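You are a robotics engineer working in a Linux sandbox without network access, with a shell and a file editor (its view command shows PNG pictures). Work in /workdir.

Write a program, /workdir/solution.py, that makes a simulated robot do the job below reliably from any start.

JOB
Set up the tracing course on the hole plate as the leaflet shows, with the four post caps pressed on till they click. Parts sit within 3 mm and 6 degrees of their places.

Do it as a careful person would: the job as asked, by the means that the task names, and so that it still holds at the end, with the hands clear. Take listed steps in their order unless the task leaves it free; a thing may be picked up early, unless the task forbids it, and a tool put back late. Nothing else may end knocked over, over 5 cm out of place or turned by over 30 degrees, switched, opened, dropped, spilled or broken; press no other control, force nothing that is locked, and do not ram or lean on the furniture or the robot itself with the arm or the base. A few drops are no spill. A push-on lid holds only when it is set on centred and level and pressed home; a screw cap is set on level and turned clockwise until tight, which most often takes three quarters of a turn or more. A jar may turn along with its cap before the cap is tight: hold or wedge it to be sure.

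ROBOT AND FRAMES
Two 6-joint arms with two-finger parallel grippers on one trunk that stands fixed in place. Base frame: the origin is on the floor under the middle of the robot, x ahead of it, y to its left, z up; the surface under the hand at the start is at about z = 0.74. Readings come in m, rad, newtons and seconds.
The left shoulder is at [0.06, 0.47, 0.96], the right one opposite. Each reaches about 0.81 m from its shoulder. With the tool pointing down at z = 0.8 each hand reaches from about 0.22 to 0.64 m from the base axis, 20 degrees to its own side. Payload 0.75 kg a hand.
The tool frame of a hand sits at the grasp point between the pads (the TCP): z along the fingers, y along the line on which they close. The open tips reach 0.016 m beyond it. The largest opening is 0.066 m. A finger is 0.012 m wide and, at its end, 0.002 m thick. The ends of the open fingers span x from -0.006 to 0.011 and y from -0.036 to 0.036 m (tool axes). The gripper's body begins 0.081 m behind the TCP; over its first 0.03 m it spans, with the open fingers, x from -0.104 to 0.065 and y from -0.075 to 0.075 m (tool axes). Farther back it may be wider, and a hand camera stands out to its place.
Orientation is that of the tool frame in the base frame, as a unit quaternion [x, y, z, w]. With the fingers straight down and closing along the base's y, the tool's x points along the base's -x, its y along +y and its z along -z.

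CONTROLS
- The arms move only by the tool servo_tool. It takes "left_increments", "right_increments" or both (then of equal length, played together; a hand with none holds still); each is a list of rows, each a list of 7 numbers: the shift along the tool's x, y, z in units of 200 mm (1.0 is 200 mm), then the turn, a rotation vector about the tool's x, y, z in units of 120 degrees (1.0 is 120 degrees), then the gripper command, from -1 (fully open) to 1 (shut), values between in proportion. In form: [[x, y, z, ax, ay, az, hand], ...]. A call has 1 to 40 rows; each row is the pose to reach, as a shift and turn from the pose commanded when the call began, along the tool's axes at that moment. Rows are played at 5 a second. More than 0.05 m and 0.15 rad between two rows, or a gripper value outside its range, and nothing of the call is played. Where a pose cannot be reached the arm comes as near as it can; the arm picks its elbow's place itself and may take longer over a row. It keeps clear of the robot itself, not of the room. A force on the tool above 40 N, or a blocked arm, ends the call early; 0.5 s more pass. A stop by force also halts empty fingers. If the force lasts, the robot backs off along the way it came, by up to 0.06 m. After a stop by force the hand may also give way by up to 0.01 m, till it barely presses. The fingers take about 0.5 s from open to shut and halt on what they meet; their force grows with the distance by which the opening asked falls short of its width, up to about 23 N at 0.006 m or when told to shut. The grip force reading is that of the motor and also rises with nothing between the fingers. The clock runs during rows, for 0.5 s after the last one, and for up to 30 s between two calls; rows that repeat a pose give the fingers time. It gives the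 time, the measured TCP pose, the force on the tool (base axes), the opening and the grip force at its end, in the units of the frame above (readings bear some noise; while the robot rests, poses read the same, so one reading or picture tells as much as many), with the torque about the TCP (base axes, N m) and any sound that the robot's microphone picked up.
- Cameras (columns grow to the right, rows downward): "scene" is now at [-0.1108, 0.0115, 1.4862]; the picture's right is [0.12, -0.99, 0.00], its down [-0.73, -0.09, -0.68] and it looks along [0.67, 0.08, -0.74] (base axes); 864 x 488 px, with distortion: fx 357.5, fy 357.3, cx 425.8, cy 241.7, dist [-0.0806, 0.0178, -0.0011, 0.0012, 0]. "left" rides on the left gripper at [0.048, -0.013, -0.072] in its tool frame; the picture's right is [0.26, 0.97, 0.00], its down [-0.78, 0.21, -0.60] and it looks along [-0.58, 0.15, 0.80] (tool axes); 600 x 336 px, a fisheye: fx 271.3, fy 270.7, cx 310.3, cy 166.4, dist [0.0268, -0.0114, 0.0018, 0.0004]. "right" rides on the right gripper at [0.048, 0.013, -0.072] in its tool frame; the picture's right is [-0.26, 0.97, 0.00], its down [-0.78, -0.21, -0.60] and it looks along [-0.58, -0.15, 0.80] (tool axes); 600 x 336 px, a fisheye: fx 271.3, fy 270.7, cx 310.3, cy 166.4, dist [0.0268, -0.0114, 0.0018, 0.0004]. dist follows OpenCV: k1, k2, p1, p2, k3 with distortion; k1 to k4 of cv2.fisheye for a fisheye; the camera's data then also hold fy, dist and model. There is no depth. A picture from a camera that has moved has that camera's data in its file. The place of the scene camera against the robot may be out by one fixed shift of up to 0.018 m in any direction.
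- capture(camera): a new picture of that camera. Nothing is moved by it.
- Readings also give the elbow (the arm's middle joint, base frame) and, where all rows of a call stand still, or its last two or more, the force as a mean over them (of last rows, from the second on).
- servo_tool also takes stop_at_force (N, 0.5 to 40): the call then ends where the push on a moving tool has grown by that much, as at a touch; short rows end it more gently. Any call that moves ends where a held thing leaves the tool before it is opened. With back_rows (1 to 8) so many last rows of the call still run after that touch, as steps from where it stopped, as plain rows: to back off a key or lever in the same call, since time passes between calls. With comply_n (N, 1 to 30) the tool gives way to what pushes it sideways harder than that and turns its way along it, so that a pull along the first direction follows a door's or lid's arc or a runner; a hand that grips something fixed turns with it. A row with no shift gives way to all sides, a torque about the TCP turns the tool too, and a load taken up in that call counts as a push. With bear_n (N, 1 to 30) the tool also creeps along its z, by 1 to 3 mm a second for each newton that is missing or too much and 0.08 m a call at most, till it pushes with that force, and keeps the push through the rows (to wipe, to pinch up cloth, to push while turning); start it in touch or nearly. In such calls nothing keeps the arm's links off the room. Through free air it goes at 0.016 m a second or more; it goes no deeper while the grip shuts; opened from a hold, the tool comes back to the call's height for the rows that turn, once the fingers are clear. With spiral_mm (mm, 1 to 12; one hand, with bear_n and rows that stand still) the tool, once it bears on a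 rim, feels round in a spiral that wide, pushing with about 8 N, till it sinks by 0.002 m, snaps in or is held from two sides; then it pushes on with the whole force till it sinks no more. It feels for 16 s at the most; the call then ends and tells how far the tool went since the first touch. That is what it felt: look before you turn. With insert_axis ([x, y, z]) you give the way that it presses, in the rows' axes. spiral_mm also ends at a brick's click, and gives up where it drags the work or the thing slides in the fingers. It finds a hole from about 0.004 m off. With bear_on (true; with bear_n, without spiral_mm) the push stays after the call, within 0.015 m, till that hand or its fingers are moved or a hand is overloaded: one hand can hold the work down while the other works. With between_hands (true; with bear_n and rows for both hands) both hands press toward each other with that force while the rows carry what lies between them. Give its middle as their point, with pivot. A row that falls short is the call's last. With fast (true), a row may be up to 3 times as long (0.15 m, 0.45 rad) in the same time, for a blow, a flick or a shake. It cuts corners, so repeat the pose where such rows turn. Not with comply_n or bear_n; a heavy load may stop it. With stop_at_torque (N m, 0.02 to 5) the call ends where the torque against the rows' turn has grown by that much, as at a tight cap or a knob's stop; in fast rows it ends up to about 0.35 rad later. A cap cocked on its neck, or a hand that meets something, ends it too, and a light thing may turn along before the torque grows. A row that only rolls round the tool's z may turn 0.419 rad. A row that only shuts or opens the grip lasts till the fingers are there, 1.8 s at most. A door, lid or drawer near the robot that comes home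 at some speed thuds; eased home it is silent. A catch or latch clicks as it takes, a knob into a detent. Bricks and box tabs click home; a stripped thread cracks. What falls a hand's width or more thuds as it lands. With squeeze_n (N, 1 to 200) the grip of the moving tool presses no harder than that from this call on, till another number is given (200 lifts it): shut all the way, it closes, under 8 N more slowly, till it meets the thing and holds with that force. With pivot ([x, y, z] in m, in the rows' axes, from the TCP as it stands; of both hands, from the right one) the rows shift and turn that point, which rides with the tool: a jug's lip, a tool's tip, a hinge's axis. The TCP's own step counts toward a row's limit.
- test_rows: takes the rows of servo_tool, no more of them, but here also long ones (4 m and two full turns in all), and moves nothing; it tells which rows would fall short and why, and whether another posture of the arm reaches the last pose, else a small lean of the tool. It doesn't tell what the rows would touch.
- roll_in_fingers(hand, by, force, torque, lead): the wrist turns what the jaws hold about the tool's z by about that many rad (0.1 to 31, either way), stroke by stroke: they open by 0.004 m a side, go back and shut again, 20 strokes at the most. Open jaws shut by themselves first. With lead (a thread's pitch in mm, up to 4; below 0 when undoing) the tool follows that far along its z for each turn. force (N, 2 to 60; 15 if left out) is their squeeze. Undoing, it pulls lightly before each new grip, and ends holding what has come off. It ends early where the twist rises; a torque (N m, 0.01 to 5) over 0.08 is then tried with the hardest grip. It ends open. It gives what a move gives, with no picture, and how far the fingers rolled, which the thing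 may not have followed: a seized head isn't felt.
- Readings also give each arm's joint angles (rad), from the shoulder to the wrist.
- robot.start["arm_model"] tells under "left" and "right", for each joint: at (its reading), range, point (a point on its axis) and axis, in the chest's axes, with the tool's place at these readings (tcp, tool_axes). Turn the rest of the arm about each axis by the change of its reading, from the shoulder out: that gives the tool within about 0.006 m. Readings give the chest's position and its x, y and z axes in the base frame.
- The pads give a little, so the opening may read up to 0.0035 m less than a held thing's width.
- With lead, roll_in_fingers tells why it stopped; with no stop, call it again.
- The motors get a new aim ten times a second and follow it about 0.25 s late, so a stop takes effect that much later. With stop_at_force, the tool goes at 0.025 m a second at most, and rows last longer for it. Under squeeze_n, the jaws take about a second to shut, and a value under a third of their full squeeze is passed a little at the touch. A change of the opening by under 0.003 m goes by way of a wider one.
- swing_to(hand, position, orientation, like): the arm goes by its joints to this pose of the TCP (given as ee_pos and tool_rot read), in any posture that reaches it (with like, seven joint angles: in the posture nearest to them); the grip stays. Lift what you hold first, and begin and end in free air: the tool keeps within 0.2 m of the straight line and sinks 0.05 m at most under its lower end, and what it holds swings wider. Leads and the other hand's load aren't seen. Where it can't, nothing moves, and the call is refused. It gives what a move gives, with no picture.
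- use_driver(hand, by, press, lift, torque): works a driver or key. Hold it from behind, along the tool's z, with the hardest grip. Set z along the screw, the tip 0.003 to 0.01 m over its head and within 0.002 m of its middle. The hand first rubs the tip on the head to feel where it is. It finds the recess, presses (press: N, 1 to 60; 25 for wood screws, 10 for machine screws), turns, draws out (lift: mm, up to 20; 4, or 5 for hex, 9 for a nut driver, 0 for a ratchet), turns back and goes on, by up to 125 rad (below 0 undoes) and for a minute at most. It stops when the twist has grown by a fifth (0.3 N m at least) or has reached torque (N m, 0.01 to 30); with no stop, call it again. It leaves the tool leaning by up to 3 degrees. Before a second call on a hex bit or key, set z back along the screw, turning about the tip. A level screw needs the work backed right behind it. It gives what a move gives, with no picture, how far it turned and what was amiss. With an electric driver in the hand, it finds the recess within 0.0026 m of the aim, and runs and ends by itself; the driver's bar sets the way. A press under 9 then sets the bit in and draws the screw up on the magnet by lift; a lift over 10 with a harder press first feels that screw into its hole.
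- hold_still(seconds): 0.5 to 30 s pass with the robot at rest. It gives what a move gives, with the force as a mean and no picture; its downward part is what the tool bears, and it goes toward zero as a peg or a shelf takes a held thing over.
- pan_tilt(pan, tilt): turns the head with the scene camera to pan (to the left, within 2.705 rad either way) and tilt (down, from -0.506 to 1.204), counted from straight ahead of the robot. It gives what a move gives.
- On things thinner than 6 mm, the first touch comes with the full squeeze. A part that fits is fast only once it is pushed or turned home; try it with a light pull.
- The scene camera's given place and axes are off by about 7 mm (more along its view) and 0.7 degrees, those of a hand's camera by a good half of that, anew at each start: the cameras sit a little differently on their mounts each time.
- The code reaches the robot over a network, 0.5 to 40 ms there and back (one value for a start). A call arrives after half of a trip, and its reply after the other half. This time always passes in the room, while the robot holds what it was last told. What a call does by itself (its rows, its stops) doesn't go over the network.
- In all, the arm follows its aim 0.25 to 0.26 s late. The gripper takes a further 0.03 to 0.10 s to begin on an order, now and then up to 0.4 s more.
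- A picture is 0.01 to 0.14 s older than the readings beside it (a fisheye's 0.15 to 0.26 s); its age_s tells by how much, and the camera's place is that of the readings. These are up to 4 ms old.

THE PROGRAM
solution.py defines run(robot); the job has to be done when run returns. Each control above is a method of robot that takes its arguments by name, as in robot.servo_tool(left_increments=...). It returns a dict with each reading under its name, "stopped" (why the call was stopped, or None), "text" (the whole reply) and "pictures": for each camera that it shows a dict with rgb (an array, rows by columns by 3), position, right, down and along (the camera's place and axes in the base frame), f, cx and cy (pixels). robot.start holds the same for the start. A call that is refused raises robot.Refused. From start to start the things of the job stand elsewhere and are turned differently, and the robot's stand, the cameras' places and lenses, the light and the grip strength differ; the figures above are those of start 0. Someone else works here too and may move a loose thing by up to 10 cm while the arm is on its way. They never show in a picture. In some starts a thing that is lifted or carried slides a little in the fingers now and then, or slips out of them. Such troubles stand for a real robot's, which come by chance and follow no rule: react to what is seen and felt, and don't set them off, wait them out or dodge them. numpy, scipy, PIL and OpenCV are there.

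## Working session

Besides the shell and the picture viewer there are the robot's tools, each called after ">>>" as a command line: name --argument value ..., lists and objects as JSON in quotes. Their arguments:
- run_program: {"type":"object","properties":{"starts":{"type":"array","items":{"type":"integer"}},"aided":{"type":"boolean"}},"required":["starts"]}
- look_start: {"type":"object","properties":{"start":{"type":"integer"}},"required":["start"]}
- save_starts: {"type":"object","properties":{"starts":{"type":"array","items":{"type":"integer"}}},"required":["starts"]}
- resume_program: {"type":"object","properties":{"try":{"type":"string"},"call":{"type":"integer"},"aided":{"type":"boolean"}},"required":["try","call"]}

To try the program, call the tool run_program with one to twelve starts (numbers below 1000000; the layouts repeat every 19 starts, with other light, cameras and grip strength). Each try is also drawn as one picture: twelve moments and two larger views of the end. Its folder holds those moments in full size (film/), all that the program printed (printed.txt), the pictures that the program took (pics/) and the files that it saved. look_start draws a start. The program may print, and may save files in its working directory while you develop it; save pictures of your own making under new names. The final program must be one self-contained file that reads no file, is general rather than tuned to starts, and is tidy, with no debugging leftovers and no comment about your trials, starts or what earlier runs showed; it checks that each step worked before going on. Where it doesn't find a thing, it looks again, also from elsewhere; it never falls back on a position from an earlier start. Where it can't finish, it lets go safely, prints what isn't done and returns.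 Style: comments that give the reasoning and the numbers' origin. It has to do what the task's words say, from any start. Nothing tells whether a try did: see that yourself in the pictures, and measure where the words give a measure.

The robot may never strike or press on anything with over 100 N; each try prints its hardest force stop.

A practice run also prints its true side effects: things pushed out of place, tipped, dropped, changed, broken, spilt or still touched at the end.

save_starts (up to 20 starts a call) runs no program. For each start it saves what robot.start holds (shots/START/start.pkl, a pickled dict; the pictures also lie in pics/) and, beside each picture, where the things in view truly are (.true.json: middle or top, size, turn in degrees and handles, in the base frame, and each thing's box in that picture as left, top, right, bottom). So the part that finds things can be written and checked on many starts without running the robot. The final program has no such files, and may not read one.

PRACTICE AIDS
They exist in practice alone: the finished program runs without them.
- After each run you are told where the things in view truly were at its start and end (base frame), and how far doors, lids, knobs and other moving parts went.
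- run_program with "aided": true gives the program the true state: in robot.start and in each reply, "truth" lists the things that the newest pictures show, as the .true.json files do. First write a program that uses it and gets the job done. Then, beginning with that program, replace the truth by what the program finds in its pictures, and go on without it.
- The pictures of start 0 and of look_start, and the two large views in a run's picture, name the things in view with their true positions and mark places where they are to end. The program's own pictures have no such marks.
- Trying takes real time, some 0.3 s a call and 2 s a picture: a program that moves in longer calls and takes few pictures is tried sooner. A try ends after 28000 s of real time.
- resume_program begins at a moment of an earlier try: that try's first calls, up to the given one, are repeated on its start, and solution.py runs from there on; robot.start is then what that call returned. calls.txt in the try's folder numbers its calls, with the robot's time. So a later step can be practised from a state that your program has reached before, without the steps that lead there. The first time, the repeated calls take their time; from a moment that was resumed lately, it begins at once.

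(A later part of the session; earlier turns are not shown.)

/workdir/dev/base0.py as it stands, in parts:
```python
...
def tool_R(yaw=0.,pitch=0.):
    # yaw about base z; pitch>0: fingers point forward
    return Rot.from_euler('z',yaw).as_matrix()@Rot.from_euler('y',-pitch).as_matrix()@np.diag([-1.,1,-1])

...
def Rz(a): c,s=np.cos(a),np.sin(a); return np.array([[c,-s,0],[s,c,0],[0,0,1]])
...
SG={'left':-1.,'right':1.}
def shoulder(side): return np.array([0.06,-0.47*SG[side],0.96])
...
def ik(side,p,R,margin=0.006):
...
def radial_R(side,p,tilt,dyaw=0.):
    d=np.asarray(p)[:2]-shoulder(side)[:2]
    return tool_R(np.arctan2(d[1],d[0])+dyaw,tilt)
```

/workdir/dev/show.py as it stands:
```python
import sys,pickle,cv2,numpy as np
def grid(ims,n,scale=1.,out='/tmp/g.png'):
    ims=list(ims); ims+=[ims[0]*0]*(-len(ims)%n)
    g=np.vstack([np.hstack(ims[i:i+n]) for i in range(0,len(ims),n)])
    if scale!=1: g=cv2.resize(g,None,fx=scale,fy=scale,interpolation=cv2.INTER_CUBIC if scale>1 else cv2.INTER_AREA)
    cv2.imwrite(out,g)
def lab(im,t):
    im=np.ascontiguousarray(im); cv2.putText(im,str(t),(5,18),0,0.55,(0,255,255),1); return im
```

>>> run_program --starts '[2]'

```text
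start 2: the program ran to its end; ended at 68 s after 79 calls; force stops 0; side effects: none; picture: runs/006_start2/film.png
truly, at the start (base frame, m): hole plate middle [0.481, 0.005, 0.753], turned -98.0 degrees; start cone middle [0.63, -0.185, 0.769], turned -139.0 degrees; gauge ball middle [0.641, -0.12, 0.773], turned 104.0 degrees; teach point middle [0.417, -0.404, 0.775], turned -93.0 degrees; finish cone middle [0.331, -0.178, 0.769], turned -169.0 degrees; course post middle [0.565, -0.205, 0.784], turned -90.0 degrees; course post middle [0.565, -0.255, 0.784], turned -90.0 degrees; course post middle [0.565, -0.305, 0.784], turned -90.0 degrees; course post middle [0.565, -0.355, 0.784], turned -90.0 degrees; wave contour middle [0.53, 0.269, 0.801], turned -88.0 degrees; zigzag contour middle [0.421, 0.266, 0.803], turned -88.0 degrees; arch contour middle [0.475, 0.268, 0.806], turned -88.0 degrees; spacer ring middle [0.352, 0.299, 0.766], turned -88.0 degrees; spacer ring middle [0.354, 0.229, 0.766], turned -88.0 degrees; post cap middle [0.405, -0.205, 0.771], turned -90.0 degrees; post cap middle [0.405, -0.255, 0.771], turned -90.0 degrees
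truly, at the end (base frame, m): hole plate middle [0.481, 0.005, 0.753], turned -98.0 degrees; start cone middle [0.63, -0.185, 0.769], turned -139.0 degrees; gauge ball middle [0.641, -0.12, 0.773], turned 104.0 degrees; teach point middle [0.417, -0.404, 0.775], turned -93.0 degrees; finish cone middle [0.331, -0.178, 0.769], turned -169.0 degrees; course post middle [0.565, -0.205, 0.784], turned -90.0 degrees; course post middle [0.565, -0.255, 0.784], turned -90.0 degrees; course post middle [0.565, -0.305, 0.784], turned -90.0 degrees; course post middle [0.565, -0.355, 0.784], turned -90.0 degrees; wave contour middle [0.53, 0.269, 0.801], turned -88.0 degrees; zigzag contour middle [0.421, 0.266, 0.803], turned -88.0 degrees; arch contour middle [0.475, 0.268, 0.806], turned -88.0 degrees; spacer ring middle [0.352, 0.299, 0.766], turned -88.0 degrees; spacer ring middle [0.354, 0.229, 0.766], turned -88.0 degrees; post cap middle [0.405, -0.205, 0.771], turned -90.0 degrees; post cap middle [0.405, -0.255, 0.771], turned -90.0 degrees
0.11  0.31 -0.17] [0.6, 1.2, 2.7]
z-4      46.6 [-1.   0.1 -2.7] [ 0.02  0.5  -0.17  0.11  0.26 -0.17] [1.5, 0.9, 3.0]
z-8      47.3 [-0.5  0.  -2.5] [ 0.02  0.47 -0.09  0.11  0.15 -0.17] [0.7, 0.3, 2.6]
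z0       48.0 [ -4.4  -2.2 -10.6] [-0.04  1.33  0.45  0.11 -0.04 -0.17] [2.1, 1.0, -1.5]
rad2     48.8 [ -6.69  -3.29 -10.4 ] [-0.04  1.01  0.93  0.11 -0.09 -0.17] [-1.4, -0.8, -2.4]
rad4     49.5 [-6.38 -2.99 -8.6 ] [ 0.02  0.7   0.9   0.11  0.15 -0.17] [-4.6, -1.8, -0.4]
rad8     50.2 [-5.96 -2.58 -5.5 ] [ 0.02  0.24  0.84  0.11  0.21 -0.17] [-7.1, -3.2, -0.2]
rad16    51.0 [-6.31 -2.56 -5.4 ] [ 0.02  0.18  0.91  0.11  0.19 -0.11] [-6.9, -2.0, 0.0]
rad14    51.7 [-3.72 -1.66 -6.  ] [ 0.02  0.61  0.36  0.11  0.26 -0.11] [-1.1, 0.0, 1.0]
rad12    52.5 [-1.83 -0.87 -6.1 ] [ 0.02  0.92 -0.13  0.11  0.43 -0.11] [3.5, 2.4, -0.4]
rad8     53.2 [-2.66 -1.08 -9.7 ] [-0.04  1.56 -0.14  0.11  0.38 -0.17] [7.4, 3.6, -1.0]
rad0     53.9 [-1.7 -0.6 -9.4] [-0.04  1.73 -0.35  0.11  0.37 -0.17] [7.0, 4.4, -1.9]
rad-2    54.7 [-1.81 -0.91 -8.3 ] [-0.04  1.53 -0.37  0.11  0.53 -0.17] [7.5, 4.6, -1.9]
rad-4    55.4 [-2.12 -1.21 -9.3 ] [-0.04  1.56 -0.22  0.11  0.41 -0.17] [7.3, 4.6, -1.7]
rad-8    56.1 [-2.64 -1.62 -8.6 ] [-0.04  1.38 -0.08  0.11  0.38 -0.17] [7.5, 3.3, -0.7]
rad0     56.9 [-6.6 -3.2 -6. ] [-0.04  0.24  1.02  0.11  0.08 -0.17] [-6.0, -3.7, -1.1]
tan2     57.6 [-5.31 -4.59 -6.2 ] [-0.34  0.3   0.91  0.11  0.08 -0.47] [-5.2, -3.6, 0.8]
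tan4     58.3 [-5.41 -4.58 -5.9 ] [-0.3   0.29  0.91  0.11  0.13 -0.49] [-5.8, -4.4, -0.8]
tan8     59.1 [-5.42 -4.66 -6.  ] [-0.27  0.28  0.93  0.11  0.13 -0.52] [-5.2, -4.1, 1.1]
tan16    59.8 [-5.64 -4.41 -5.9 ] [-0.27  0.24  0.99  0.11  0.11 -0.52] [-4.0, -3.2, 0.8]
tan14    60.5 [-6.14 -2.22 -5.9 ] [ 0.03  0.37  0.91  0.11  0.12 -0.22] [-5.4, -1.9, 0.5]
tan12    61.3 [-6.63 -1.63 -5.9 ] [ 0.22  0.38  0.9   0.11  0.24 -0.03] [-4.6, -2.0, -0.1]
tan8     62.0 [-5.92 -1.86 -5.9 ] [0.13 0.4  0.76 0.11 0.24 0.11] [-3.0, -2.1, 0.8]
tan0     62.8 [-6.3 -0.7 -5.9] [0.25 0.41 0.73 0.11 0.25 0.11] [-4.7, -1.5, 0.4]
tan-2    63.5 [-6.09 -0.71 -5.9 ] [0.26 0.41 0.62 0.11 0.25 0.13] [-3.6, -1.1, 0.4]
tan-4    64.2 [-5.89 -0.62 -5.9 ] [0.22 0.52 0.63 0.11 0.25 0.09] [-5.1, -1.7, 0.7]
tan-8    65.0 [-5.68 -0.94 -5.7 ] [0.14 0.51 0.64 0.11 0.24 0.12] [-5.0, -1.4, 1.3]
tan0     65.7 [-3.2 -4.1 -5.7] [-0.38  0.53  0.62  0.11  0.08 -0.57] [-2.2, -2.8, 1.6]
hold     68.2 [-3.2 -3.7 -5.7] [-0.38  0.53  0.62  0.11  0.08 -0.52] [-2.5, -2.1, 1.1]
```

```bash
cd /workdir/dev && head -52 ../runs/006_start2/printed.txt
```

```text
swing    3.5 [ -5.8  -5.8 -12.7] [-0.04  0.48  1.1  -0.    0.5   0.29] [-7.4, -7.4, 1.0]
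-0.09, 0.07, -0.08]
right_opening: 0.066
right_gripper_force: 0.0
right_joint angles: [0.82, 0.712, 0.0, 1.213, 0.0, 0.853, 0.005]
right_elbow: [0.2227, -0.2925, 1.1454]
chest position: [-0.0, 0.0002, 0.96]
chest axes: [[1.0, 0.0, 0.0], [0.0, 1.0, 0.0], [0.0, 0.0, 1.0]]
head pan, tilt: [0.11, 0.894]
hold     6.1 [ -4.8  -5.  -12.3] [-0.04  0.6   0.93 -0.    0.5   0.29] [-7.3, -7.5, 0.7]
z2       6.9 [ -4.3  -4.4 -13.1] [-0.04  0.74  0.84 -0.    0.33  0.29] [-7.2, -6.4, 0.5]
z4       7.7 [ -4.6  -4.8 -15.2] [-0.04  0.88  0.87 -0.    0.28  0.29] [-5.6, -6.5, -0.8]
z8       8.4 [ -4.7  -5.  -18.3] [-0.04  1.15  0.89 -0.    0.16  0.17] [-5.0, -6.4, 0.4]
z16      9.1 [ -5.2  -5.5 -24. ] [-0.04  1.79  0.84 -0.    0.32  0.17] [-3.1, -2.7, -2.9]
z14      9.9 [ -5.1  -5.3 -21.7] [-0.04  1.55  0.67 -0.    0.49  0.17] [-1.5, -2.3, -2.7]
z12      10.6 [ -4.2  -4.5 -18.8] [-0.04  1.42  0.51 -0.    0.38  0.17] [2.2, 2.7, -0.4]
z8       11.3 [ -2.9  -2.9 -13.9] [-0.04  1.15  0.2  -0.    0.39  0.17] [3.7, 3.1, 0.6]
z0       12.1 [-1.5 -1.2 -6.2] [-0.04  0.6  -0.21 -0.    0.62  0.11] [1.7, 0.9, 2.6]
z-2      12.8 [-1.7 -1.2 -5.7] [-0.04  0.57 -0.12 -0.    0.61  0.11] [1.4, 0.1, 1.7]
z-4      13.5 [-2.1 -1.7 -6. ] [-0.04  0.42  0.14 -0.    0.38  0.11] [1.2, 1.9, 2.8]
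z-8      14.3 [-1.7 -1.4 -5.9] [-0.04  0.52 -0.   -0.    0.53  0.11] [1.2, 0.8, 2.2]
z0       15.0 [ -3.6  -3.7 -15.5] [-0.04  1.17  0.42 -0.    0.33  0.11] [-0.4, -0.4, -0.6]
rad2     15.7 [ -4.86  -5.06 -13.9 ] [-0.04  0.74  0.91 -0.    0.49  0.11] [-7.0, -7.0, -0.1]
rad4     16.5 [ -4.73  -4.73 -11.7 ] [0.08 0.54 0.96 0.   0.41 0.17] [-8.1, -9.0, 0.8]
rad8     17.2 [ -5.15  -4.85 -11.8 ] [ 0.08  0.36  1.09 -0.    0.24  0.17] [-8.1, -8.5, 0.8]
rad16    17.9 [ -4.61  -4.51 -12.5 ] [ 0.08  0.55  0.98 -0.11  0.28  0.17] [-9.0, -9.5, 0.5]
rad14    18.7 [ -2.94  -2.74 -12.5 ] [ 0.08  1.01  0.11 -0.11  0.62  0.17] [-0.9, 1.7, 2.0]
rad12    19.4 [ -1.98  -1.88 -14.3 ] [ 0.08  1.47 -0.34 -0.    0.61  0.17] [5.5, 5.1, 0.7]
rad8     20.1 [ -3.35  -3.45 -23.7 ] [ 0.08  2.36 -0.28 -0.    0.64  0.17] [8.8, 10.8, -2.5]
rad0     20.9 [ -3.4  -3.6 -23.5] [-0.04  2.31 -0.21 -0.    0.5   0.11] [9.3, 9.9, -2.0]
rad-2    21.6 [ -2.74  -2.94 -23.7 ] [-0.04  2.51 -0.47 -0.    0.68  0.11] [10.1, 10.2, -2.1]
rad-4    22.3 [ -3.17  -3.07 -23.9 ] [-0.04  2.4  -0.32 -0.    0.52  0.11] [8.6, 9.9, -2.7]
rad-8    23.1 [ -2.95  -2.95 -23.3 ] [-0.04  2.42 -0.33  0.    0.62  0.11] [8.5, 10.0, -2.3]
rad0     23.8 [ -5.4  -5.7 -16.3] [-0.04  0.77  1.28 -0.    0.04  0.11] [-7.2, -8.0, -0.4]
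tan2     24.5 [ -3.44  -6.56 -14.6 ] [-0.26  0.77  0.99  0.11  0.21 -0.16] [-6.4, -6.8, -0.2]
tan4     25.3 [ -2.57  -7.13 -14.7 ] [-0.36  0.76  0.94  0.11  0.33 -0.44] [-3.8, -5.4, -0.4]
tan8     26.0 [ -3.55  -6.55 -14.3 ] [-0.17  0.75  0.96  0.17  0.31 -0.31] [-5.6, -7.8, -0.3]
tan16    26.8 [ -2.79  -5.11 -11.7 ] [-0.18  0.72  0.51  0.22  0.56 -0.44] [-8.1, -9.4, 0.6]
tan14    27.5 [ -4.16  -3.64 -11.9 ] [ 0.03  0.73  0.49  0.11  0.57 -0.16] [-4.9, -4.9, 2.0]
tan12    28.2 [ -5.42  -2.28 -11.9 ] [ 0.25  0.85  0.47 -0.    0.58  0.11] [-5.9, -5.1, 0.3]
tan8     29.0 [ -4.55  -2.45 -12.  ] [ 0.23  0.87  0.33 -0.06  0.6   0.27] [-3.4, -3.5, 0.5]
tan0     29.7 [ -3.5  -2.8 -12. ] [ 0.08  0.88  0.3  -0.11  0.5   0.17] [-2.8, -1.1, 1.1]
tan-2    30.4 [ -4.76  -1.04 -11.9 ] [ 0.29  0.88  0.3  -0.11  0.44  0.28] [1.4, 2.3, 0.7]
tan-4    31.1 [ -4.43  -1.67 -11.9 ] [ 0.23  0.99  0.19 -0.11  0.44  0.27] [-1.5, -1.0, 0.8]
tan-8    31.9 [ -4.55  -1.25 -12.1 ] [ 0.26  0.98  0.21 -0.17  0.43  0.31] [1.5, 2.4, 1.4]
tan0     32.6 [ -1.3  -4.5 -12.1] [-0.21  0.88  0.3   0.11  0.33 -0.29] [1.8, 1.1, 1.3]
hold     35.1 [ -2.   -4.1 -12.5] [-0.1   1.    0.3   0.11  0.33 -0.29] [0.7, -0.1, 0.3]
swing    36.7 [-2.2  0.6 -9.6] [ 0.25  1.44  0.05 -0.11 -0.26  0.  ] [6.5, 4.4, -1.9]

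hold     39.2 [-3.6 -0.5 -9.5] [0.13 1.44 0.1  0.11 0.14 0.  ] [4.9, 3.2, -2.8]
z2       39.9 [ -4.   -0.9 -11.7] [ 0.13  1.65  0.24  0.11 -0.1  -0.  ] [4.2, 1.7, -3.3]
z4       40.7 [ -5.1  -1.6 -13.1] [ 0.13  1.75  0.39  0.11 -0.05  0.  ] [2.9, 1.5, -3.9]
```

```bash
cd /workdir/dev && cat > truth.py <<'EOF'
import json,numpy as np
def things(s):
    seen={}
    for c in ['scene','left','right']:
        for t in json.load(open(f'/workdir/shots/{s}/pics/000_{c}.true.json'))['things']: seen[(t['name'],tuple(t['centre']))]=t
    return list(seen.values())
def one(s,n): return [t for t in things(s) if t['name']==n][0]
EOF
cat > reach.py <<'EOF'
from base0 import *
from truth import *
def mt(side,p,m=0.012):
    for t in range(0,70,2):
        if ik(side,p,radial_R(side,p,np.radians(t)),m) is not None: return t
    return 99
def mtc(side,c,u,off=0.045):
    for t in range(0,60,2):
        for sg in (1,-1):
            for o in (-off,0,off):
                yaw=np.arctan2(sg*u[1],sg*u[0]); R=tool_R(yaw,np.radians(t)); w=c+o*u-0.2*R[:,2]-shoulder(side)
                if np.linalg.norm(w)<0.6058-0.012: return t
    return 99
for s in range(19):
    P=one(s,'hole plate'); c=np.array(P['centre']); W=Rz(np.radians(P['yaw']))
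    H=lambda x,y,z: np.r_[(c+W@[x,y,0])[:2],z]
    pins=[H(-.1,-.02,.775),H(.1,.02,.775),H(-.02,-.02,.775),H(.02,.02,.775)]; posts=[H(-.06,-.06,.81),H(-.06,.06,.81),H(.06,-.06,.81),H(.06,.06,.81)]
    con=[(H(0,.06,.80),W[:,0]),(H(0,-.06,.80),W[:,0]),(H(-.06,0,.81),W[:,1])]
    f=lambda L:' '.join('%2d'%v for v in L)
    print('%2d'%s,'pins R',f(mt('right',p) for p in pins),'L',f(mt('left',p) for p in pins),'| posts R',f(mt('right',p) for p in posts),'L',f(mt('left',p) for p in posts),'| con L',f(mtc('left',*k) for k in con),'R',f(mtc('right',*k) for k in con),'| pick',f(min(mt(sd,np.r_[t['centre'][:2],0.762]) for sd in SG) for t in things(s) if t['name'] in('start cone','finish cone','gauge ball','teach point')))
EOF
python3 reach.py
```

```text
 0 pins R  0 40  4 20 L  0 22  6  4 | posts R  0 16 12 40 L  8  0 30  6 | con L  0 18  0 R 42  0  0 | pick  0 44  0  4
 1 pins R  0 12  0  0 L  4 38 18 18 | posts R  0  0  0 14 L 20  0 46 18 | con L  0 50  0 R  0  0  0 | pick  0  0  2  0
 2 pins R 38  0 14 12 L  0 38  2 18 | posts R 20 40  0 10 L  0 14 10 38 | con L 36  0  0 R 18  0 99 | pick 14 26  0  0
 3 pins R  4  0  0  0 L 30  0 10 10 | posts R  8  0  0  0 L 14 36  0 10 | con L 22  0 30 R  0  0  0 | pick  0  0  0  4
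 4 pins R  0 28  0 14 L  0 32 10 12 | posts R  0 14  2 32 L 10  0 38 14 | con L  0 20  0 R 99  0  0 | pick  0  0  0  0
 5 pins R 48  0 24  8 L 28  0 10 12 | posts R 44 16 18  0 L 12 38  0 14 | con L 34  0 22 R  0 38 34 | pick  0  0 12  0
 6 pins R  0  0  0  0 L 99  0 30 14 | posts R  0  0  0  0 L 52 34 14  0 | con L  4 22 99 R  0  0  0 | pick  0  0  0  0
 7 pins R 16 30 24 18 L 99 14 99 36 | posts R 32  0 48 14 L 99 99 38 18 | con L 24 99 99 R  0 99  2 | pick  0  0  0
 8 pins R  0 36 14 16 L 99  0 28 10 | posts R 16  0 42 18 L 48 20 20  0 | con L  0 44 44 R  0 30  0 | pick 26 99  0 20
 9 pins R 44  0 20 18 L  0 38  2 18 | posts R 22 46  0 18 L  0 12 12 36 | con L 24  0  0 R 32  0 99 | pick 38  0  0  0
10 pins R 36  0 16  0 L 18  0  4  6 | posts R 34 12 10  0 L  2 30  0 12 | con L 36  0  8 R  0 20 24 | pick 99  6 12  2
11 pins R  0 99 20 24 L 48  4 30 14 | posts R 16  0 52 32 L 50 16 32  0 | con L  0 99 22 R  4 24  0 | pick 14  0  0  8
12 pins R  0 38  0 12 L  6  4  8  0 | posts R  0  0 18 28 L 18  0 22  0 | con L  0 99  0 R  0  0  0 | pick 12  0  0  0
13 pins R  6  0  0  0 L  0 99 16 34 | posts R  0 14  0  0 L  0 20 32 60 | con L 32  4  4 R  0  0  0 | pick  0  0  0 24
14 pins R  0 18  0  0 L 46  0 26  8 | posts R  0  0 16  4 L 44 14 22  0 | con L  0 99 26 R  0  0  0 | pick 18 34 16  0
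15 pins R  0 44  6 22 L  0 32 14 14 | posts R  0 16 16 42 L 18  0 42 14 | con L  0 40  0 R 36  0  0 | pick 56  0  0  0
16 pins R 34  0 10  0 L 36 36 28 40 | posts R 24 16  0  0 L 20 99 12 56 | con L 99 99 26 R  0  0 99 | pick  0  0  0  0
17 pins R 22  0  2  2 L  2 99 18 36 | posts R  6 28  0  2 L  2 28 28 99 | con L 99  6  6 R  6  0 16 | pick  0  0  0  0
18 pins R 20  0 12  0 L 99  0 30 22 | posts R 28  0 22  0 L 42 56  4 14 | con L 20  8 99 R  0 99  0 | pick  0  0  8  0
```

```bash
mkdir -p /workdir/dev/src && cd /workdir/dev/src && cat > 00_head.py <<'EOF'
"""Set up the tracing course on the hole plate."""
import cv2
import numpy as np
from scipy.optimize import least_squares
from scipy.spatial.transform import Rotation

MM = 0.001
DEG = np.pi / 180
UP = np.array([0.0, 0.0, 1.0])
TABLE_Z = 0.74
DECK_Z = 0.762          # top of the hole plate and of both part boards (22 mm thick)


EOF
cat > 10_geom.py <<'EOF'
# ---------------------------------------------------------------- geometry

def unit(v):
    v = np.asarray(v, float)
    return v / (np.linalg.norm(v, axis=-1, keepdims=True) + 1e-12)


def rot_y(a):
    c, s = np.cos(a), np.sin(a)
    return np.array([[c, 0, s], [0, 1, 0], [-s, 0, c]])


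def rot_z(a):
    c, s = np.cos(a), np.sin(a)
    return np.array([[c, -s, 0], [s, c, 0], [0, 0, 1]])


def rot_vec(v):
    return cv2.Rodrigues(np.asarray(v, float))[0]


def vec_of(rot):
    return Rotation.from_matrix(rot).as_rotvec()


def wrap(a):
    return (a + np.pi) % (2 * np.pi) - np.pi


def heading(v):
    return np.arctan2(v[1], v[0])


class Pose:
    """A frame: its origin p and its axes, the columns of R."""

    def __init__(self, p=(0, 0, 0), R=None):
        self.p = np.array(p, float)
        self.R = np.eye(3) if R is None else np.array(R, float)

    def __mul__(self, other):
        return Pose(self.p + self.R @ other.p, self.R @ other.R)

    def inv(self):
        return Pose(-self.R.T @ self.p, self.R.T)

    def to_world(self, points):
        return np.asarray(points, float) @ self.R.T + self.p

    def to_local(self, points):
        return (np.asarray(points, float) - self.p) @ self.R

    def shifted(self, by):
        return Pose(self.p + by, self.R)

    def nudged(self, x):
        """Shifted by x[:3] and turned about its own origin by x[3:], both in the parent's axes."""
        return Pose(self.p + x[:3], rot_vec(x[3:]) @ self.R)

    def towards(self, other, share):
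        turn = rot_vec(share * vec_of(self.R.T @ other.R))
        return Pose(self.p + share * (other.p - self.p), self.R @ turn)


def tool_axes(yaw, tilt):
    """Fingers down, their ends leaning by tilt towards the heading yaw; the camera trails."""
    return rot_z(yaw) @ rot_y(-tilt) @ np.diag([-1.0, 1.0, -1.0])


# ---------------------------------------------------------------- kinematics
# Link lengths: robot.start["arm_model"] with all joints turned back to zero. The arms are
# mirror images, so the waist and both rolls count the other way on the left.

SIDES = {'left': -1.0, 'right': 1.0}
UPPER_ARM = np.array([0.0595, 0.0, 0.3])
FOREARM = 0.3
HAND = 0.1998
JOINT_LOW = np.array([-3.054, -1.815, 0.035, -3.054, -1.832, -3.054])
JOINT_HIGH = np.array([3.054, 1.2217, 3.106, 3.054, 2.199, 3.054])


def shoulder(side):
    return np.array([0.06, -0.47 * SIDES[side], 0.96])


def joint_frames(side, q):
    """Elbow, wrist, the six joint axes and the tool's pose."""
    s = SIDES[side]
    waist = rot_z(s * q[0])
    upper = waist @ rot_y(q[1])
    fore = upper @ rot_y(q[2])
    rolled = fore @ rot_z(s * q[3])
    tool = rolled @ rot_y(q[4]) @ rot_z(s * q[5])
    elbow = shoulder(side) + upper @ UPPER_ARM
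    wrist = elbow + FOREARM * fore[:, 2]
    axes = np.array([s * UP, waist[:, 1], waist[:, 1], s * fore[:, 2], rolled[:, 1], s * tool[:, 2]])
    return elbow, wrist, axes, Pose(wrist + HAND * tool[:, 2], tool)


def forward(side, q):
    return joint_frames(side, q)[3]


def jacobian(side, q, point=None):
    """Shift of a point on the tool (the TCP by default) and turn of the tool, per joint."""
    elbow, wrist, axes, tool = joint_frames(side, q)
    pivots = np.array([shoulder(side), shoulder(side), elbow, wrist, wrist, wrist])
    return np.vstack([np.cross(axes, (tool.p if point is None else point) - pivots).T, axes.T])


def inverse(side, pose):
    """Joint angles with the elbow up and the wrist bent forward; None beyond the arm's length."""
    s = SIDES[side]
    wrist = pose.p - HAND * pose.R[:, 2] - shoulder(side)
    upper, crank = np.linalg.norm(UPPER_ARM), np.arctan2(UPPER_ARM[0], UPPER_ARM[2])
    cos_bend = (wrist @ wrist - upper ** 2 - FOREARM ** 2) / (2 * upper * FOREARM)
    if abs(cos_bend) > 1:
        return None
    bend = np.arccos(cos_bend)
    waist = heading(wrist)
    lift = (np.arctan2(np.hypot(wrist[0], wrist[1]), wrist[2]) - crank
            - np.arctan2(FOREARM * np.sin(bend), upper + FOREARM * np.cos(bend)))
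    w = (rot_z(waist) @ rot_y(lift + bend + crank)).T @ pose.R
    return np.array([s * waist, lift, bend + crank, s * np.arctan2(w[1, 2], w[0, 2]),
                     np.arccos(np.clip(w[2, 2], -1, 1)), s * np.arctan2(w[2, 1], -w[2, 0])])


EOF
cat > 20_view.py <<'EOF'
# ---------------------------------------------------------------- pictures

def given_camera(picture):
    axes = np.stack([picture['right'], picture['down'], picture['along']], axis=1)
    return Pose(picture['position'], Rotation.from_matrix(axes).as_matrix())


class View:
    """A picture with its lens and our best knowledge of where it was taken from."""

    def __init__(self, picture, pose):
        self.rgb = np.asarray(picture['rgb'], np.float32)
        self.pose = pose
        self.fisheye = picture['model'] == 'fisheye'
        self.dist = np.array(picture['dist'], float)
        self.focal = np.array([picture['f'], picture['fy']], float)
        self.centre = np.array([picture['cx'], picture['cy']], float)
        self.grey = self.rgb.mean(axis=2)
        self.free = np.ones(self.grey.shape, np.uint8)      # pixels that show the room
        if self.fisheye:
            # The lens's image circle ends about 300 px from the middle of the picture.
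            rows, cols = np.indices(self.grey.shape)
            self.free[np.hypot(cols - cols.mean(), rows - rows.mean()) > 288] = 0

    def project(self, points, pose=None):
        x, y, z = np.moveaxis((pose or self.pose).to_local(points), -1, 0)
        k = self.dist
        if self.fisheye:
            r = np.hypot(x, y) + 1e-12
            t = np.arctan2(r, z)
            t2 = np.minimum(t * t, 2.5)
            scale = t * (1 + t2 * (k[0] + t2 * (k[1] + t2 * (k[2] + t2 * k[3])))) / r
            a, b = x * scale, y * scale
        else:
            x, y = x / np.maximum(z, 1e-3), y / np.maximum(z, 1e-3)
            r2 = x * x + y * y
            scale = 1 + r2 * (k[0] + r2 * (k[1] + r2 * k[4]))
            a = x * scale + 2 * k[2] * x * y + k[3] * (r2 + 2 * x * x)
            b = y * scale + k[2] * (r2 + 2 * y * y) + 2 * k[3] * x * y
        return np.stack([a, b], axis=-1) * self.focal + self.centre

    def rays(self, pixels):
        pixels = np.asarray(pixels, float).reshape(-1, 1, 2)
        lens = np.array([[self.focal[0], 0, self.centre[0]], [0, self.focal[1], self.centre[1]], [0, 0, 1]])
        undistort = cv2.fisheye.undistortPoints if self.fisheye else cv2.undistortPoints
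        flat = undistort(pixels, lens, self.dist).reshape(-1, 2)
        return unit(np.c_[flat, np.ones(len(flat))]) @ self.pose.R.T

    def on_level(self, pixels, z):
        """Where the pixels' rays meet the level plane at height z."""
        rays = self.rays(pixels)
        return self.pose.p + rays * ((z - self.pose.p[2]) / np.minimum(rays[:, 2], -1e-3))[:, None]

    def shows(self, pixels):
        return sample(self.free, pixels, cv2.INTER_NEAREST) > 0


def sample(image, pixels, mode=cv2.INTER_LINEAR):
    """The image's values at pixels of any shape [..., 2]; zero outside it."""
    shape = pixels.shape[:-1]
    flat = np.clip(pixels.reshape(-1, 2), -1e4, 1e4).astype(np.float32)
    count = len(flat)
    flat = np.pad(flat, ((0, -count % 512 if count else 512), (0, 0))).reshape(-1, 512, 2)
    values = cv2.remap(image, flat, None, mode)
    return values.reshape(-1, *image.shape[2:])[:count].reshape(*shape, *image.shape[2:])


def level_grid(x_range, y_range, z, step):
    x, y = np.meshgrid(np.arange(*x_range, step), np.arange(*y_range, step), indexing='ij')
    return np.stack([x, y, np.full_like(x, z)], axis=-1)


def disc(radius):
    return cv2.getStructuringElement(cv2.MORPH_ELLIPSE, (2 * radius + 1, 2 * radius + 1))


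EOF
cat > 30_plate.py <<'EOF'
# ---------------------------------------------------------------- the hole plate
# Plate frame: origin in the middle of its top, x from column A to F, y from row 1 to 4.
# The holes are 40 mm apart and the orange name bar lies along row 1.

HOLES = {column + row: np.array([(i - 2.5) * 0.04, (j - 1.5) * 0.04, 0.0])
         for i, column in enumerate('ABCDEF') for j, row in enumerate('1234')}
HOLE_POINTS = np.array(list(HOLES.values()))


def spot_darkness(grey, radius):
    """How much darker (0 to 1) each pixel is than its surroundings, for spots under that radius."""
    around = cv2.morphologyEx(grey, cv2.MORPH_CLOSE, disc(radius))
    return (around - grey) / (around + 10)


def find_plate(view):
    """The plate in a picture of the whole bench, by its pattern of holes; None if not seen."""
    step = 2 * MM
    grid = level_grid((0.15, 0.85), (-0.45, 0.45), DECK_Z, step)
    dark = spot_darkness(sample(view.grey, view.project(grid)), 5)
    spots = np.clip(cv2.GaussianBlur(dark, (0, 0), 1.5) - cv2.GaussianBlur(dark, (0, 0), 5), -0.1, 0.1)
    best = (-np.inf, None, None)
    for yaw in np.arange(0, 180, 2) * DEG:
        pattern = np.zeros((141, 141), np.float32)
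        cells = np.round((HOLE_POINTS @ rot_z(yaw).T)[:, :2] / step).astype(int) + 70
        pattern[cells[:, 0], cells[:, 1]] = 1 / len(cells)
        score = cv2.filter2D(spots, -1, pattern, borderType=cv2.BORDER_CONSTANT)
        at = np.unravel_index(score.argmax(), score.shape)
        if score[at] > best[0]:
            best = (score[at], grid[at], yaw)
    if best[0] < 0.035:
        return None
    plates = [Pose(best[1], rot_z(best[2] + turn)) for turn in (0, np.pi)]
    bar = level_grid((-0.04, 0.04), (-0.086, -0.072), 0.003, step).reshape(-1, 3)
    colours = [sample(view.rgb, view.project(plate.to_world(bar))) for plate in plates]
    return plates[int(np.argmax([np.mean(c[:, 0] - c[:, 2]) for c in colours]))]


def dark_spots(view):
    """Middles of the small round dark patches: candidates for holes."""
    grey = cv2.GaussianBlur(view.grey, (0, 0), 0.7)
    mask = (spot_darkness(grey, 18 if view.fisheye else 4) > 0.28) & (view.free > 0)
    _, _, stats, middles = cv2.connectedComponentsWithStats(mask.astype(np.uint8))
    area, box = stats[:, 4], stats[:, 2] * stats[:, 3]
    return middles[(area > 3) & (area < 1200) & (area > 0.5 * box)]


def camera_from_points(view, start, points, pixels, shift=0.03, turn=0.1):
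    """The camera's pose that puts the points on the pixels, kept near start where they leave it open."""
    spread = np.repeat([shift, turn], 3)

    def residuals(x):
        return np.r_[(view.project(points, start.nudged(x * spread)) - pixels).ravel() / 0.3, x]

    return start.nudged(least_squares(residuals, np.zeros(6), loss='soft_l1', max_nfev=25).x * spread)


def hole_middles(view, camera, plate):
    """Indices of the holes that show as whole rings near their expected places, and their pixels."""
    angles = np.linspace(0, 2 * np.pi, 24, endpoint=False)
    spokes = np.c_[np.cos(angles), np.sin(angles), 0 * angles]
    radii = np.linspace(2 * MM, 8 * MM, 31)
    circle = np.c_[spokes[:, :2], np.ones(len(spokes))]
    pixels = view.project(plate.to_world(HOLE_POINTS[:, None, None] + spokes[:, None] * radii[:, None]), camera)
    greys = sample(view.grey, pixels, cv2.INTER_CUBIC)
    found, middles = [], []
    for k in np.nonzero(view.shows(pixels).all(axis=(1, 2)))[0]:
        rise = np.maximum(np.diff(greys[k], axis=1), 0) ** 2
        edge = rise @ ((radii[1:] + radii[:-1]) / 2) / (rise.sum(axis=1) + 1e-9)
        fit = np.linalg.lstsq(circle, edge, rcond=None)[0]
        is_dark = np.mean(greys[k][:, :5]) < 0.8 * np.percentile(greys[k][:, -3:], 20)
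        if is_dark and np.std(circle @ fit - edge) < 0.35 * MM and abs(fit[2] - 4.6 * MM) < 0.8 * MM:
            found.append(k)
            middles.append(HOLE_POINTS[k] + [fit[0], fit[1], 0])
    return np.array(found, int), view.project(plate.to_world(np.reshape(middles, (-1, 3))), camera)


def match_holes(view, plate, reach):
    """The plate's holes in a picture, if they lie within reach of where they are expected.

    Returns their indices, their pixels and the camera's pose that they imply, or None.
    """
    spots = dark_spots(view)
    if len(spots) < 4:
        return None
    holes = plate.to_world(HOLE_POINTS)
    flat = view.on_level(spots, DECK_Z)
    shifts = (flat[:, None] - holes[None]).reshape(-1, 3)
    shifts = shifts[np.linalg.norm(shifts, axis=1) < reach]
    # Every pairing of a spot with a hole proposes a shift; the best supported ones are tried out.
    votes = np.exp(-np.sum((shifts[:, None] - shifts[None]) ** 2, axis=2) / (5 * MM) ** 2).sum(axis=1)
    best, tried = None, []
    for shift in shifts[np.argsort(-votes)]:
        if len(tried) == 6:
            break
        if any(np.linalg.norm(shift - other) < 15 * MM for other in tried):
            continue
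        tried.append(shift)
        camera = view.pose.shifted(-shift)
        for limit in (8 * MM, 8 * MM, 4 * MM, 2 * MM):
            gaps = np.linalg.norm(view.project(holes, camera)[:, None] - spots[None], axis=2)
            near = gaps.min(axis=1) < limit * view.focal[0] / np.linalg.norm(holes - camera.p, axis=1) + 0.5
            if near.sum() < 4:
                break
            camera = camera_from_points(view, camera, holes[near], spots[gaps.argmin(axis=1)][near])
        else:
            if best is None or near.sum() > best[0]:
                best = (near.sum(), camera)
    if best is None:
        return None
    camera = best[1]
    for _ in range(2):
        found, pixels = hole_middles(view, camera, plate)
        if len(found) < 4:
            return None
        camera = camera_from_points(view, view.pose, holes[found], pixels)
    good = np.linalg.norm(view.project(holes[found], camera) - pixels, axis=1) < 0.8
    return (found[good], pixels[good], camera) if good.sum() >= 4 else None


EOF
cd .. && cat > lib.py <<'EOF'
import glob,pickle,json,sys,time
for f in sorted(glob.glob('/workdir/dev/src/*.py')): exec(compile(open(f).read(),f,'exec'))
from show import grid as show_grid, lab
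from truth import things, one
np.set_printoptions(precision=3,suppress=True,linewidth=170)
def loadpic(path):
    p=json.load(open(path[:-4]+'.json')); p['rgb']=cv2.imread(path)[...,::-1].copy(); return p
EOF
cat > t_plate.py <<'EOF'
from lib import *
ims=[]
for s in range(19):
    p=loadpic(f'../shots/{s}/pics/000_scene.png'); v=View(p,given_camera(p)); t0=time.time()
    P=find_plate(v); T=one(s,'hole plate')
    m=P and match_holes(v,P,0.01)
    print(s,P and ((P.p-T['centre'])[:2]*1000,round(wrap(heading(P.R[:,0])-T['yaw']*DEG)/DEG,1)),m and (len(m[0]),(m[2].p-v.pose.p)*1000),round(time.time()-t0,2))
EOF
python3 t_plate.py
```

```text
0 (array([-32.,   6.]), np.float64(0.0)) (19, array([ 6.792,  0.495, -8.228])) 1.01
1 (array([-15.,  11.]), np.float64(1.0)) (24, array([-9.379, -0.607,  9.258])) 0.89
2 (array([29., 21.]), np.float64(-0.0)) (23, array([ 24.574,  18.374, -18.412])) 0.81
3 (array([27., -3.]), np.float64(-1.0)) (24, array([20.45 ,  9.741, -9.103])) 0.85
4 (array([-16.,  -3.]), np.float64(0.0)) (19, array([  9.022, -10.875,   8.174])) 0.84
5 (array([-40.,   8.]), np.float64(-0.0)) (18, array([-7.144,  2.697,  4.741])) 0.86
6 (array([-41., -17.]), np.float64(179.0)) (16, array([ -1.623,  -1.29 , -12.005])) 0.87
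7 (array([-44., -25.]), np.float64(1.0)) (14, array([ -5.76 , -15.37 ,  -6.207])) 0.88
8 (array([-47.,   9.]), np.float64(-180.0)) (17, array([-12.206,   4.287,   4.371])) 0.85
9 (array([-39.,  18.]), np.float64(0.0)) (17, array([  7.226,  -0.745, -11.546])) 0.95
10 (array([ 27., -10.]), np.float64(-1.0)) (24, array([ 8.807,  8.054, -5.615])) 0.89
11 (array([ -5., -18.]), np.float64(-2.0)) (22, array([  3.163,  15.383, -11.235])) 0.88
12 (array([26., 13.]), np.float64(-1.0)) (22, array([ 9.361,  8.253, -5.011])) 0.86
13 (array([12.,  1.]), np.float64(-1.0)) (23, array([ 23.908,   6.795, -14.736])) 0.82
14 (array([-4.,  2.]), np.float64(-2.0)) (23, array([ 0.262, 31.943, -7.757])) 0.81
15 (array([-3., 12.]), np.float64(-1.0)) (21, array([-1.725, 14.135, -0.867])) 0.8
16 (array([-30., -12.]), np.float64(-0.0)) (16, array([ 14.355,   0.194, -14.022])) 0.78
17 (array([-20., -12.]), np.float64(-1.0)) (18, array([ 8.03 , -3.659, -4.57 ])) 0.86
18 (array([-1., 11.]), np.float64(-1.0)) (22, array([  4.243,  23.353, -16.007])) 0.84
```

```bash
cd /workdir/dev/src && cat > 40_arm.py <<'EOF'
# ---------------------------------------------------------------- one arm

OPEN = 0.066


def gravity_load(side, q):
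    """Torque of the arm's own weight on each joint (N m), for links of about 0.8 kg."""
    elbow, wrist, axes, tool = joint_frames(side, q)
    base = shoulder(side)
    weights = np.array([0.7 * elbow + 0.3 * base, 0.55 * wrist + 0.45 * elbow, (wrist + tool.p) / 2])
    force = -9.81 * np.outer([0.8, 0.75, 0.85], UP)
    return np.array([axes[j] @ np.cross(weights[first:] - pivot, force[first:]).sum(axis=0) for j, (first, pivot)
                     in enumerate([(0, base), (0, base), (1, elbow), (2, wrist), (2, wrist), (2, wrist)])])


class Calibration:
    """What lies between an arm's motor readings and the true place of its tool and camera."""

    # Joint zeros (the tool is 2 to 6 degrees from its reading), the camera's shift and turn on
    # its mount (4 mm, 0.4 degrees), and the give of shoulder, elbow and wrist per N m of load.
    SPREAD = np.r_[np.array([1.5, 1.0, 1.0, 3, 3, 3]) * DEG, [4 * MM] * 3, [0.4 * DEG] * 3,
                   np.array([0.05, 0.15, 0.3]) * DEG]

    def __init__(self, side, x=None):
        self.side = side
        self.x = np.zeros(len(self.SPREAD)) if x is None else x
        s = SIDES[side]
        axes = np.array([[-0.26 * s, 0.97, 0], [-0.78, -0.21 * s, -0.6], [-0.58, -0.15 * s, 0.8]]).T
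        self.mount = Pose([0.048, 0.013 * s, -0.072], Rotation.from_matrix(axes).as_matrix()).nudged(self.x[6:12])

    def bend(self, load):
        """True minus read joint angles."""
        give = self.x[[12, 12, 13, 14, 14, 14]]
        return self.x[:6] + give * (load - [0, 8.0, 3.5, 0, 0, 0])

    def tool(self, q, load=None):
        return forward(self.side, q + self.bend(gravity_load(self.side, q) if load is None else load))

    def motors(self, pose):
        """The readings at which the tool truly has this pose, or None."""
        q = inverse(self.side, pose)
        return None if q is None else q - self.bend(gravity_load(self.side, q))


class Arm:
    def __init__(self, robot, side):
        self.robot, self.side = robot, side
        self.cal = Calibration(side)
        self.opening = OPEN                 # the opening last asked for
        self.trim = np.zeros((2, 6))        # learnt extra lag of each joint, going down and going up
        self.way = np.zeros(6)              # the direction in which each joint was last driven
        self.take(robot.start)
        self.commanded = self.read_pose()

    def read_pose(self):
        return Pose(self.reply[self.side + '_ee_pos'],
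                    Rotation.from_quat(self.reply[self.side + '_tool_rot']).as_matrix())

    def take(self, reply):
        """Notes a reply. Joint angles come in steps of 1 mrad, so the finer TCP reading refines them."""
        self.reply = reply
        q = np.delete(reply[self.side + '_joint angles'], 2)
        read, model = self.read_pose(), forward(self.side, q)
        weight = 1 / np.repeat([0.12 * MM, 0.0008], 3)
        system = np.vstack([jacobian(self.side, q) * weight[:, None], np.eye(6) / 0.0005])
        gap = np.r_[read.p - model.p, vec_of(read.R @ model.R.T)] * weight
        self.q = q + np.linalg.lstsq(system, np.r_[gap, np.zeros(6)], rcond=None)[0]

    @property
    def tool(self):
        return self.cal.tool(self.q)

    @property
    def gap(self):
        return self.reply[self.side + '_opening']

    def lag(self, q, way):
        """Reading minus command of joints that are driven in the direction way (0: left at rest).

        The joints sag and have friction, both growing with their load; the figures were measured
        by stepping each joint to and fro, and trim follows what differs on the day.
        """
        load = gravity_load(self.side, q)
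        sag = np.array([0, 0.165 * load[1], 0.1 * load[2], 0, 0.25 + 0.6 * load[4], 0]) * DEG
        friction = np.array([0.22, 0.11 * load[1], 0.19 * load[2], 0.1, 0.12, 0.3]) * DEG
        up, down = sag - friction + self.trim[1], sag + friction + self.trim[0]
        return np.where(way > 0, up, np.where(way < 0, down, (up + down) / 2))

    def drive(self, poses, opening=None, **options):
        """Plays commanded poses as rows; returns why the call was stopped, or None."""
        self.opening = self.opening if opening is None else opening
        grip = float(np.clip(1 - 2 * self.opening / OPEN, -1, 1))
        for first in range(0, len(poses), 40):
            steps = [self.commanded.inv() * pose for pose in poses[first:first + 40]]
            rows = [[*map(float, step.p / 0.2), *map(float, vec_of(step.R) / (120 * DEG)), grip] for step in steps]
            self.take(self.robot.servo_tool(**{self.side + '_increments': rows}, **options))
            self.commanded = poses[first:first + 40][-1]
            if self.reply['stopped']:
                self.commanded = self.read_pose()
                return self.reply['stopped']
        return None

    def follow(self, joints, **options):
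        """Drives through these motor angles, each command led by the lag its joint will have."""
        poses, last, at = [], self.commanded, self.q
        for q in joints:
            self.way = np.where(np.abs(q - at) > 0.04 * DEG, np.sign(q - at), 0)
            at = np.where(self.way != 0, q, at)
            pose = forward(self.side, q - self.lag(q, self.way))
            step = last.inv() * pose
            count = int(max(np.linalg.norm(step.p) / 0.048, np.linalg.norm(vec_of(step.R)) / 0.145)) + 1
            poses += [last.towards(pose, (k + 1) / count) for k in range(count)]
            last = pose
        return self.drive(poses, **options)

    def line(self, goal, step=0.03, **options):
        """Moves the tool straight to a true pose."""
        start = self.tool
        count = int(max(np.linalg.norm(goal.p - start.p) / step,
                        np.linalg.norm(vec_of(start.R.T @ goal.R)) / 0.1)) + 1
        joints = [self.cal.motors(start.towards(goal, (k + 1) / count)) for k in range(count)]
        return self.follow([q for q in joints if q is not None], **options)

    def learn(self, goal):
        """After a move through free air: what the driven joints missed goes into their lag."""
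        miss = np.clip(self.q - self.cal.motors(goal), -0.5 * DEG, 0.5 * DEG)
        for j in np.nonzero(self.way)[0]:
            self.trim[int(self.way[j] > 0), j] += 0.6 * miss[j]

    def swing(self, goal, opening=None):
        """A move by the joints; it also pins the commanded pose down anew."""
        q = self.cal.motors(goal)
        self.way = np.sign(q - self.q)
        q = q - self.lag(q, self.way)
        pose = forward(self.side, q)
        self.take(self.robot.swing_to(hand=self.side, position=pose.p.tolist(), like=np.insert(q, 2, 0).tolist(),
                                      orientation=Rotation.from_matrix(pose.R).as_quat().tolist()))
        self.commanded = self.read_pose() if self.reply['stopped'] else pose

    def set_opening(self, opening, **options):
        self.drive([self.commanded], opening, **options)

    def look(self):
        picture = self.robot.capture(camera=self.side)['pictures'][self.side]
        return View(picture, self.tool * self.cal.mount)


EOF
cat > 45_calib.py <<'EOF'
# ---------------------------------------------------------------- calibration on the plate

def calibrate(arms, plate, sightings):
    """Fits both arms' calibrations and the plate's place to all holes seen; returns the plate.

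    A sighting is (side, motor angles, view, hole indices, pixels). Play in the gears leaves about
    0.1 degrees per joint unexplained, so each picture counts as one camera pose that good.
    """
    size = len(Calibration.SPREAD)
    sides = list(arms)
    loads = [gravity_load(side, q) for side, q, _ in sightings]
    error = np.repeat([0.45 * MM, 0.12 * DEG], 3)

    def unpack(x):
        cals = {side: Calibration(side, x[k * size:(k + 1) * size] * Calibration.SPREAD)
                for k, side in enumerate(sides)}
        return cals, plate.nudged(np.r_[x[-3:-1] * 0.05, 0, 0, 0, x[-1] * 0.1])

    def residuals(x):
        cals, moved = unpack(x)
        parts = [x]
        for (side, q, camera), load in zip(sightings, loads):
            model, seen = cals[side].tool(q, load) * cals[side].mount, moved * camera
            parts.append(np.r_[model.p - seen.p, cv2.Rodrigues(model.R @ seen.R.T)[0].ravel()] / error)
        return np.concatenate(parts)

    start = np.r_[np.concatenate([arms[side].cal.x / Calibration.SPREAD for side in sides]), 0, 0, 0]
    cals, plate = unpack(least_squares(residuals, start, loss='soft_l1', f_scale=2.5, max_nfev=15).x)
    for side in sides:
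        arms[side].cal = cals[side]
    return plate


EOF
cd .. && cat > devlog.py <<'EOF'
import pickle as _pk
class Logged:
    """dev only: records every call"""
    def __init__(s,robot): s._r=robot; s.log=[]; s.start=robot.start; s.Refused=robot.Refused; s.notes=[]
    def __getattr__(s,n):
        f=getattr(s._r,n)
        def g(**kw):
            r=f(**kw); s.log.append((n,kw,r)); return r
        return g
    def save(s,**extra): _pk.dump(dict(log=s.log,start=s.start,**extra),open('log.pkl','wb'))
EOF
cat > e4.py <<'EOF'
def radial(side,p,tilt,dyaw=0.): return tool_axes(heading(np.asarray(p)-shoulder(side))+dyaw,tilt)
def park(a): a.swing(Pose([0.33,-0.48*SIDES[a.side],1.03],tool_axes(0,0)))
def ok(a,pose):
    q=a.cal.motors(pose); return q is not None and q[2]>0.5 and q[1]<1.19 and q[4]>0.35 and abs(q[5])<2.9
def startup(robot):
    arms={s:Arm(robot,s) for s in SIDES}
    for a in arms.values(): park(a)
    robot.pan_tilt(pan=-0.1,tilt=0.9)
    pic=robot.capture(camera='scene')['pictures']['scene']; scene=View(pic,given_camera(pic))
    plate=find_plate(scene); sight=[]
    for s,a in arms.items():
        for k,(tilt,dyaw,dist) in enumerate([(0.1,0,0.22),(0.0,-0.9,0.14),(0.45,-0.6,0.12),(0.5,0,0.25),(0.45,0.6,0.12),(0.0,0.9,0.14),(-0.25,0,0.16),(0.25,0,0.1)]):
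            R=radial(s,plate.p,tilt,dyaw); p=plate.p-(R@a.cal.mount.R)[:,2]*dist; p[2]=max(p[2],0.89)
            back=unit((shoulder(s)-p)*[1,1,0])
            while not ok(a,Pose(p,R)): p=p+back*0.01
            a.line(Pose(p,R),step=0.04); a.drive([a.commanded]); v=a.look()
            m=match_holes(v,plate,0.08 if k==0 else 0.03)
            if m is None: print('none',s,k); continue
            print(s,k,len(m[0]),(m[2].p-v.pose.p)*1000,vec_of(m[2].R@v.pose.R.T)/DEG)
            sight.append((s,a.q,plate.inv()*m[2])); plate=calibrate(arms,plate,sight)
        park(a)
    print('plate',plate.p,heading(plate.R[:,0])/DEG)
    for s,a in arms.items(): print(s,a.cal.x[:6]/DEG,a.cal.x[6:9]/MM,a.cal.x[9:]/DEG)
    return arms,plate,scene,sight
EOF
cat > e4b.py <<'EOF'
def run(robot):
    np.set_printoptions(precision=2,suppress=True,linewidth=170)
    robot=Logged(robot)
    arms,plate,scene,sight=startup(robot); shots=[]
    for s,a in arms.items():
        a.swing(Pose([0.4,-0.25*SIDES[s],1.05],tool_axes(0,0.9)))
        for o in (0.066,0.045,0.03,0.018,0.0):
            a.set_opening(o); a.drive([a.commanded]); shots.append((s,o,a.gap,a.look()))
        a.set_opening(0.04)
    L,R=arms['left'],arms['right']
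    R.swing(Pose([0.40,-0.08,0.95],tool_axes(0,0.3)))
    L.swing(Pose([0.40,0.12,1.0],tool_axes(-np.pi/2,0.9))); L.drive([L.commanded],OPEN); shots.append(('side',R.tool,R.gap,L.look()))
    R.swing(Pose([0.40,-0.08,0.95],tool_axes(np.pi/2,0.0))); shots.append(('front',R.tool,R.gap,L.look()))
    park(L)
    rng=np.random.default_rng(1); a=R
    for k in range(8):
        p=plate.p+np.r_[rng.uniform(-0.08,0.0,2),0.1]; g=Pose(p,radial('right',p,rng.uniform(0.1,0.5)))
        if not ok(a,g): continue
        a.line(g.shifted([0,0,0.03])); a.learn(g.shifted([0,0,0.03])); print('goal',k)
        for i in range(5):
            a.line(g); print('  ',(a.tool.p-g.p)/MM,(a.q-a.cal.motors(g))/DEG,a.way); a.learn(g)
        g=g.shifted([0,0,-0.015]); a.line(g,step=0.003); print(' down',(a.tool.p-g.p)/MM,(a.q-a.cal.motors(g))/DEG,a.way)
    print(a.trim/DEG)
    robot.save(shots=[(a,b if np.isscalar(b) else (b.p,b.R),c,v.rgb.astype(np.uint8),v.pose.p,v.pose.R) for a,b,c,v in shots],sight=[(s,q,c.p,c.R) for s,q,c in sight],cal={s:a.cal.x for s,a in arms.items()})
EOF
cat src/*.py devlog.py e4.py e4b.py > ../solution.py
```

```text
(no output)
```

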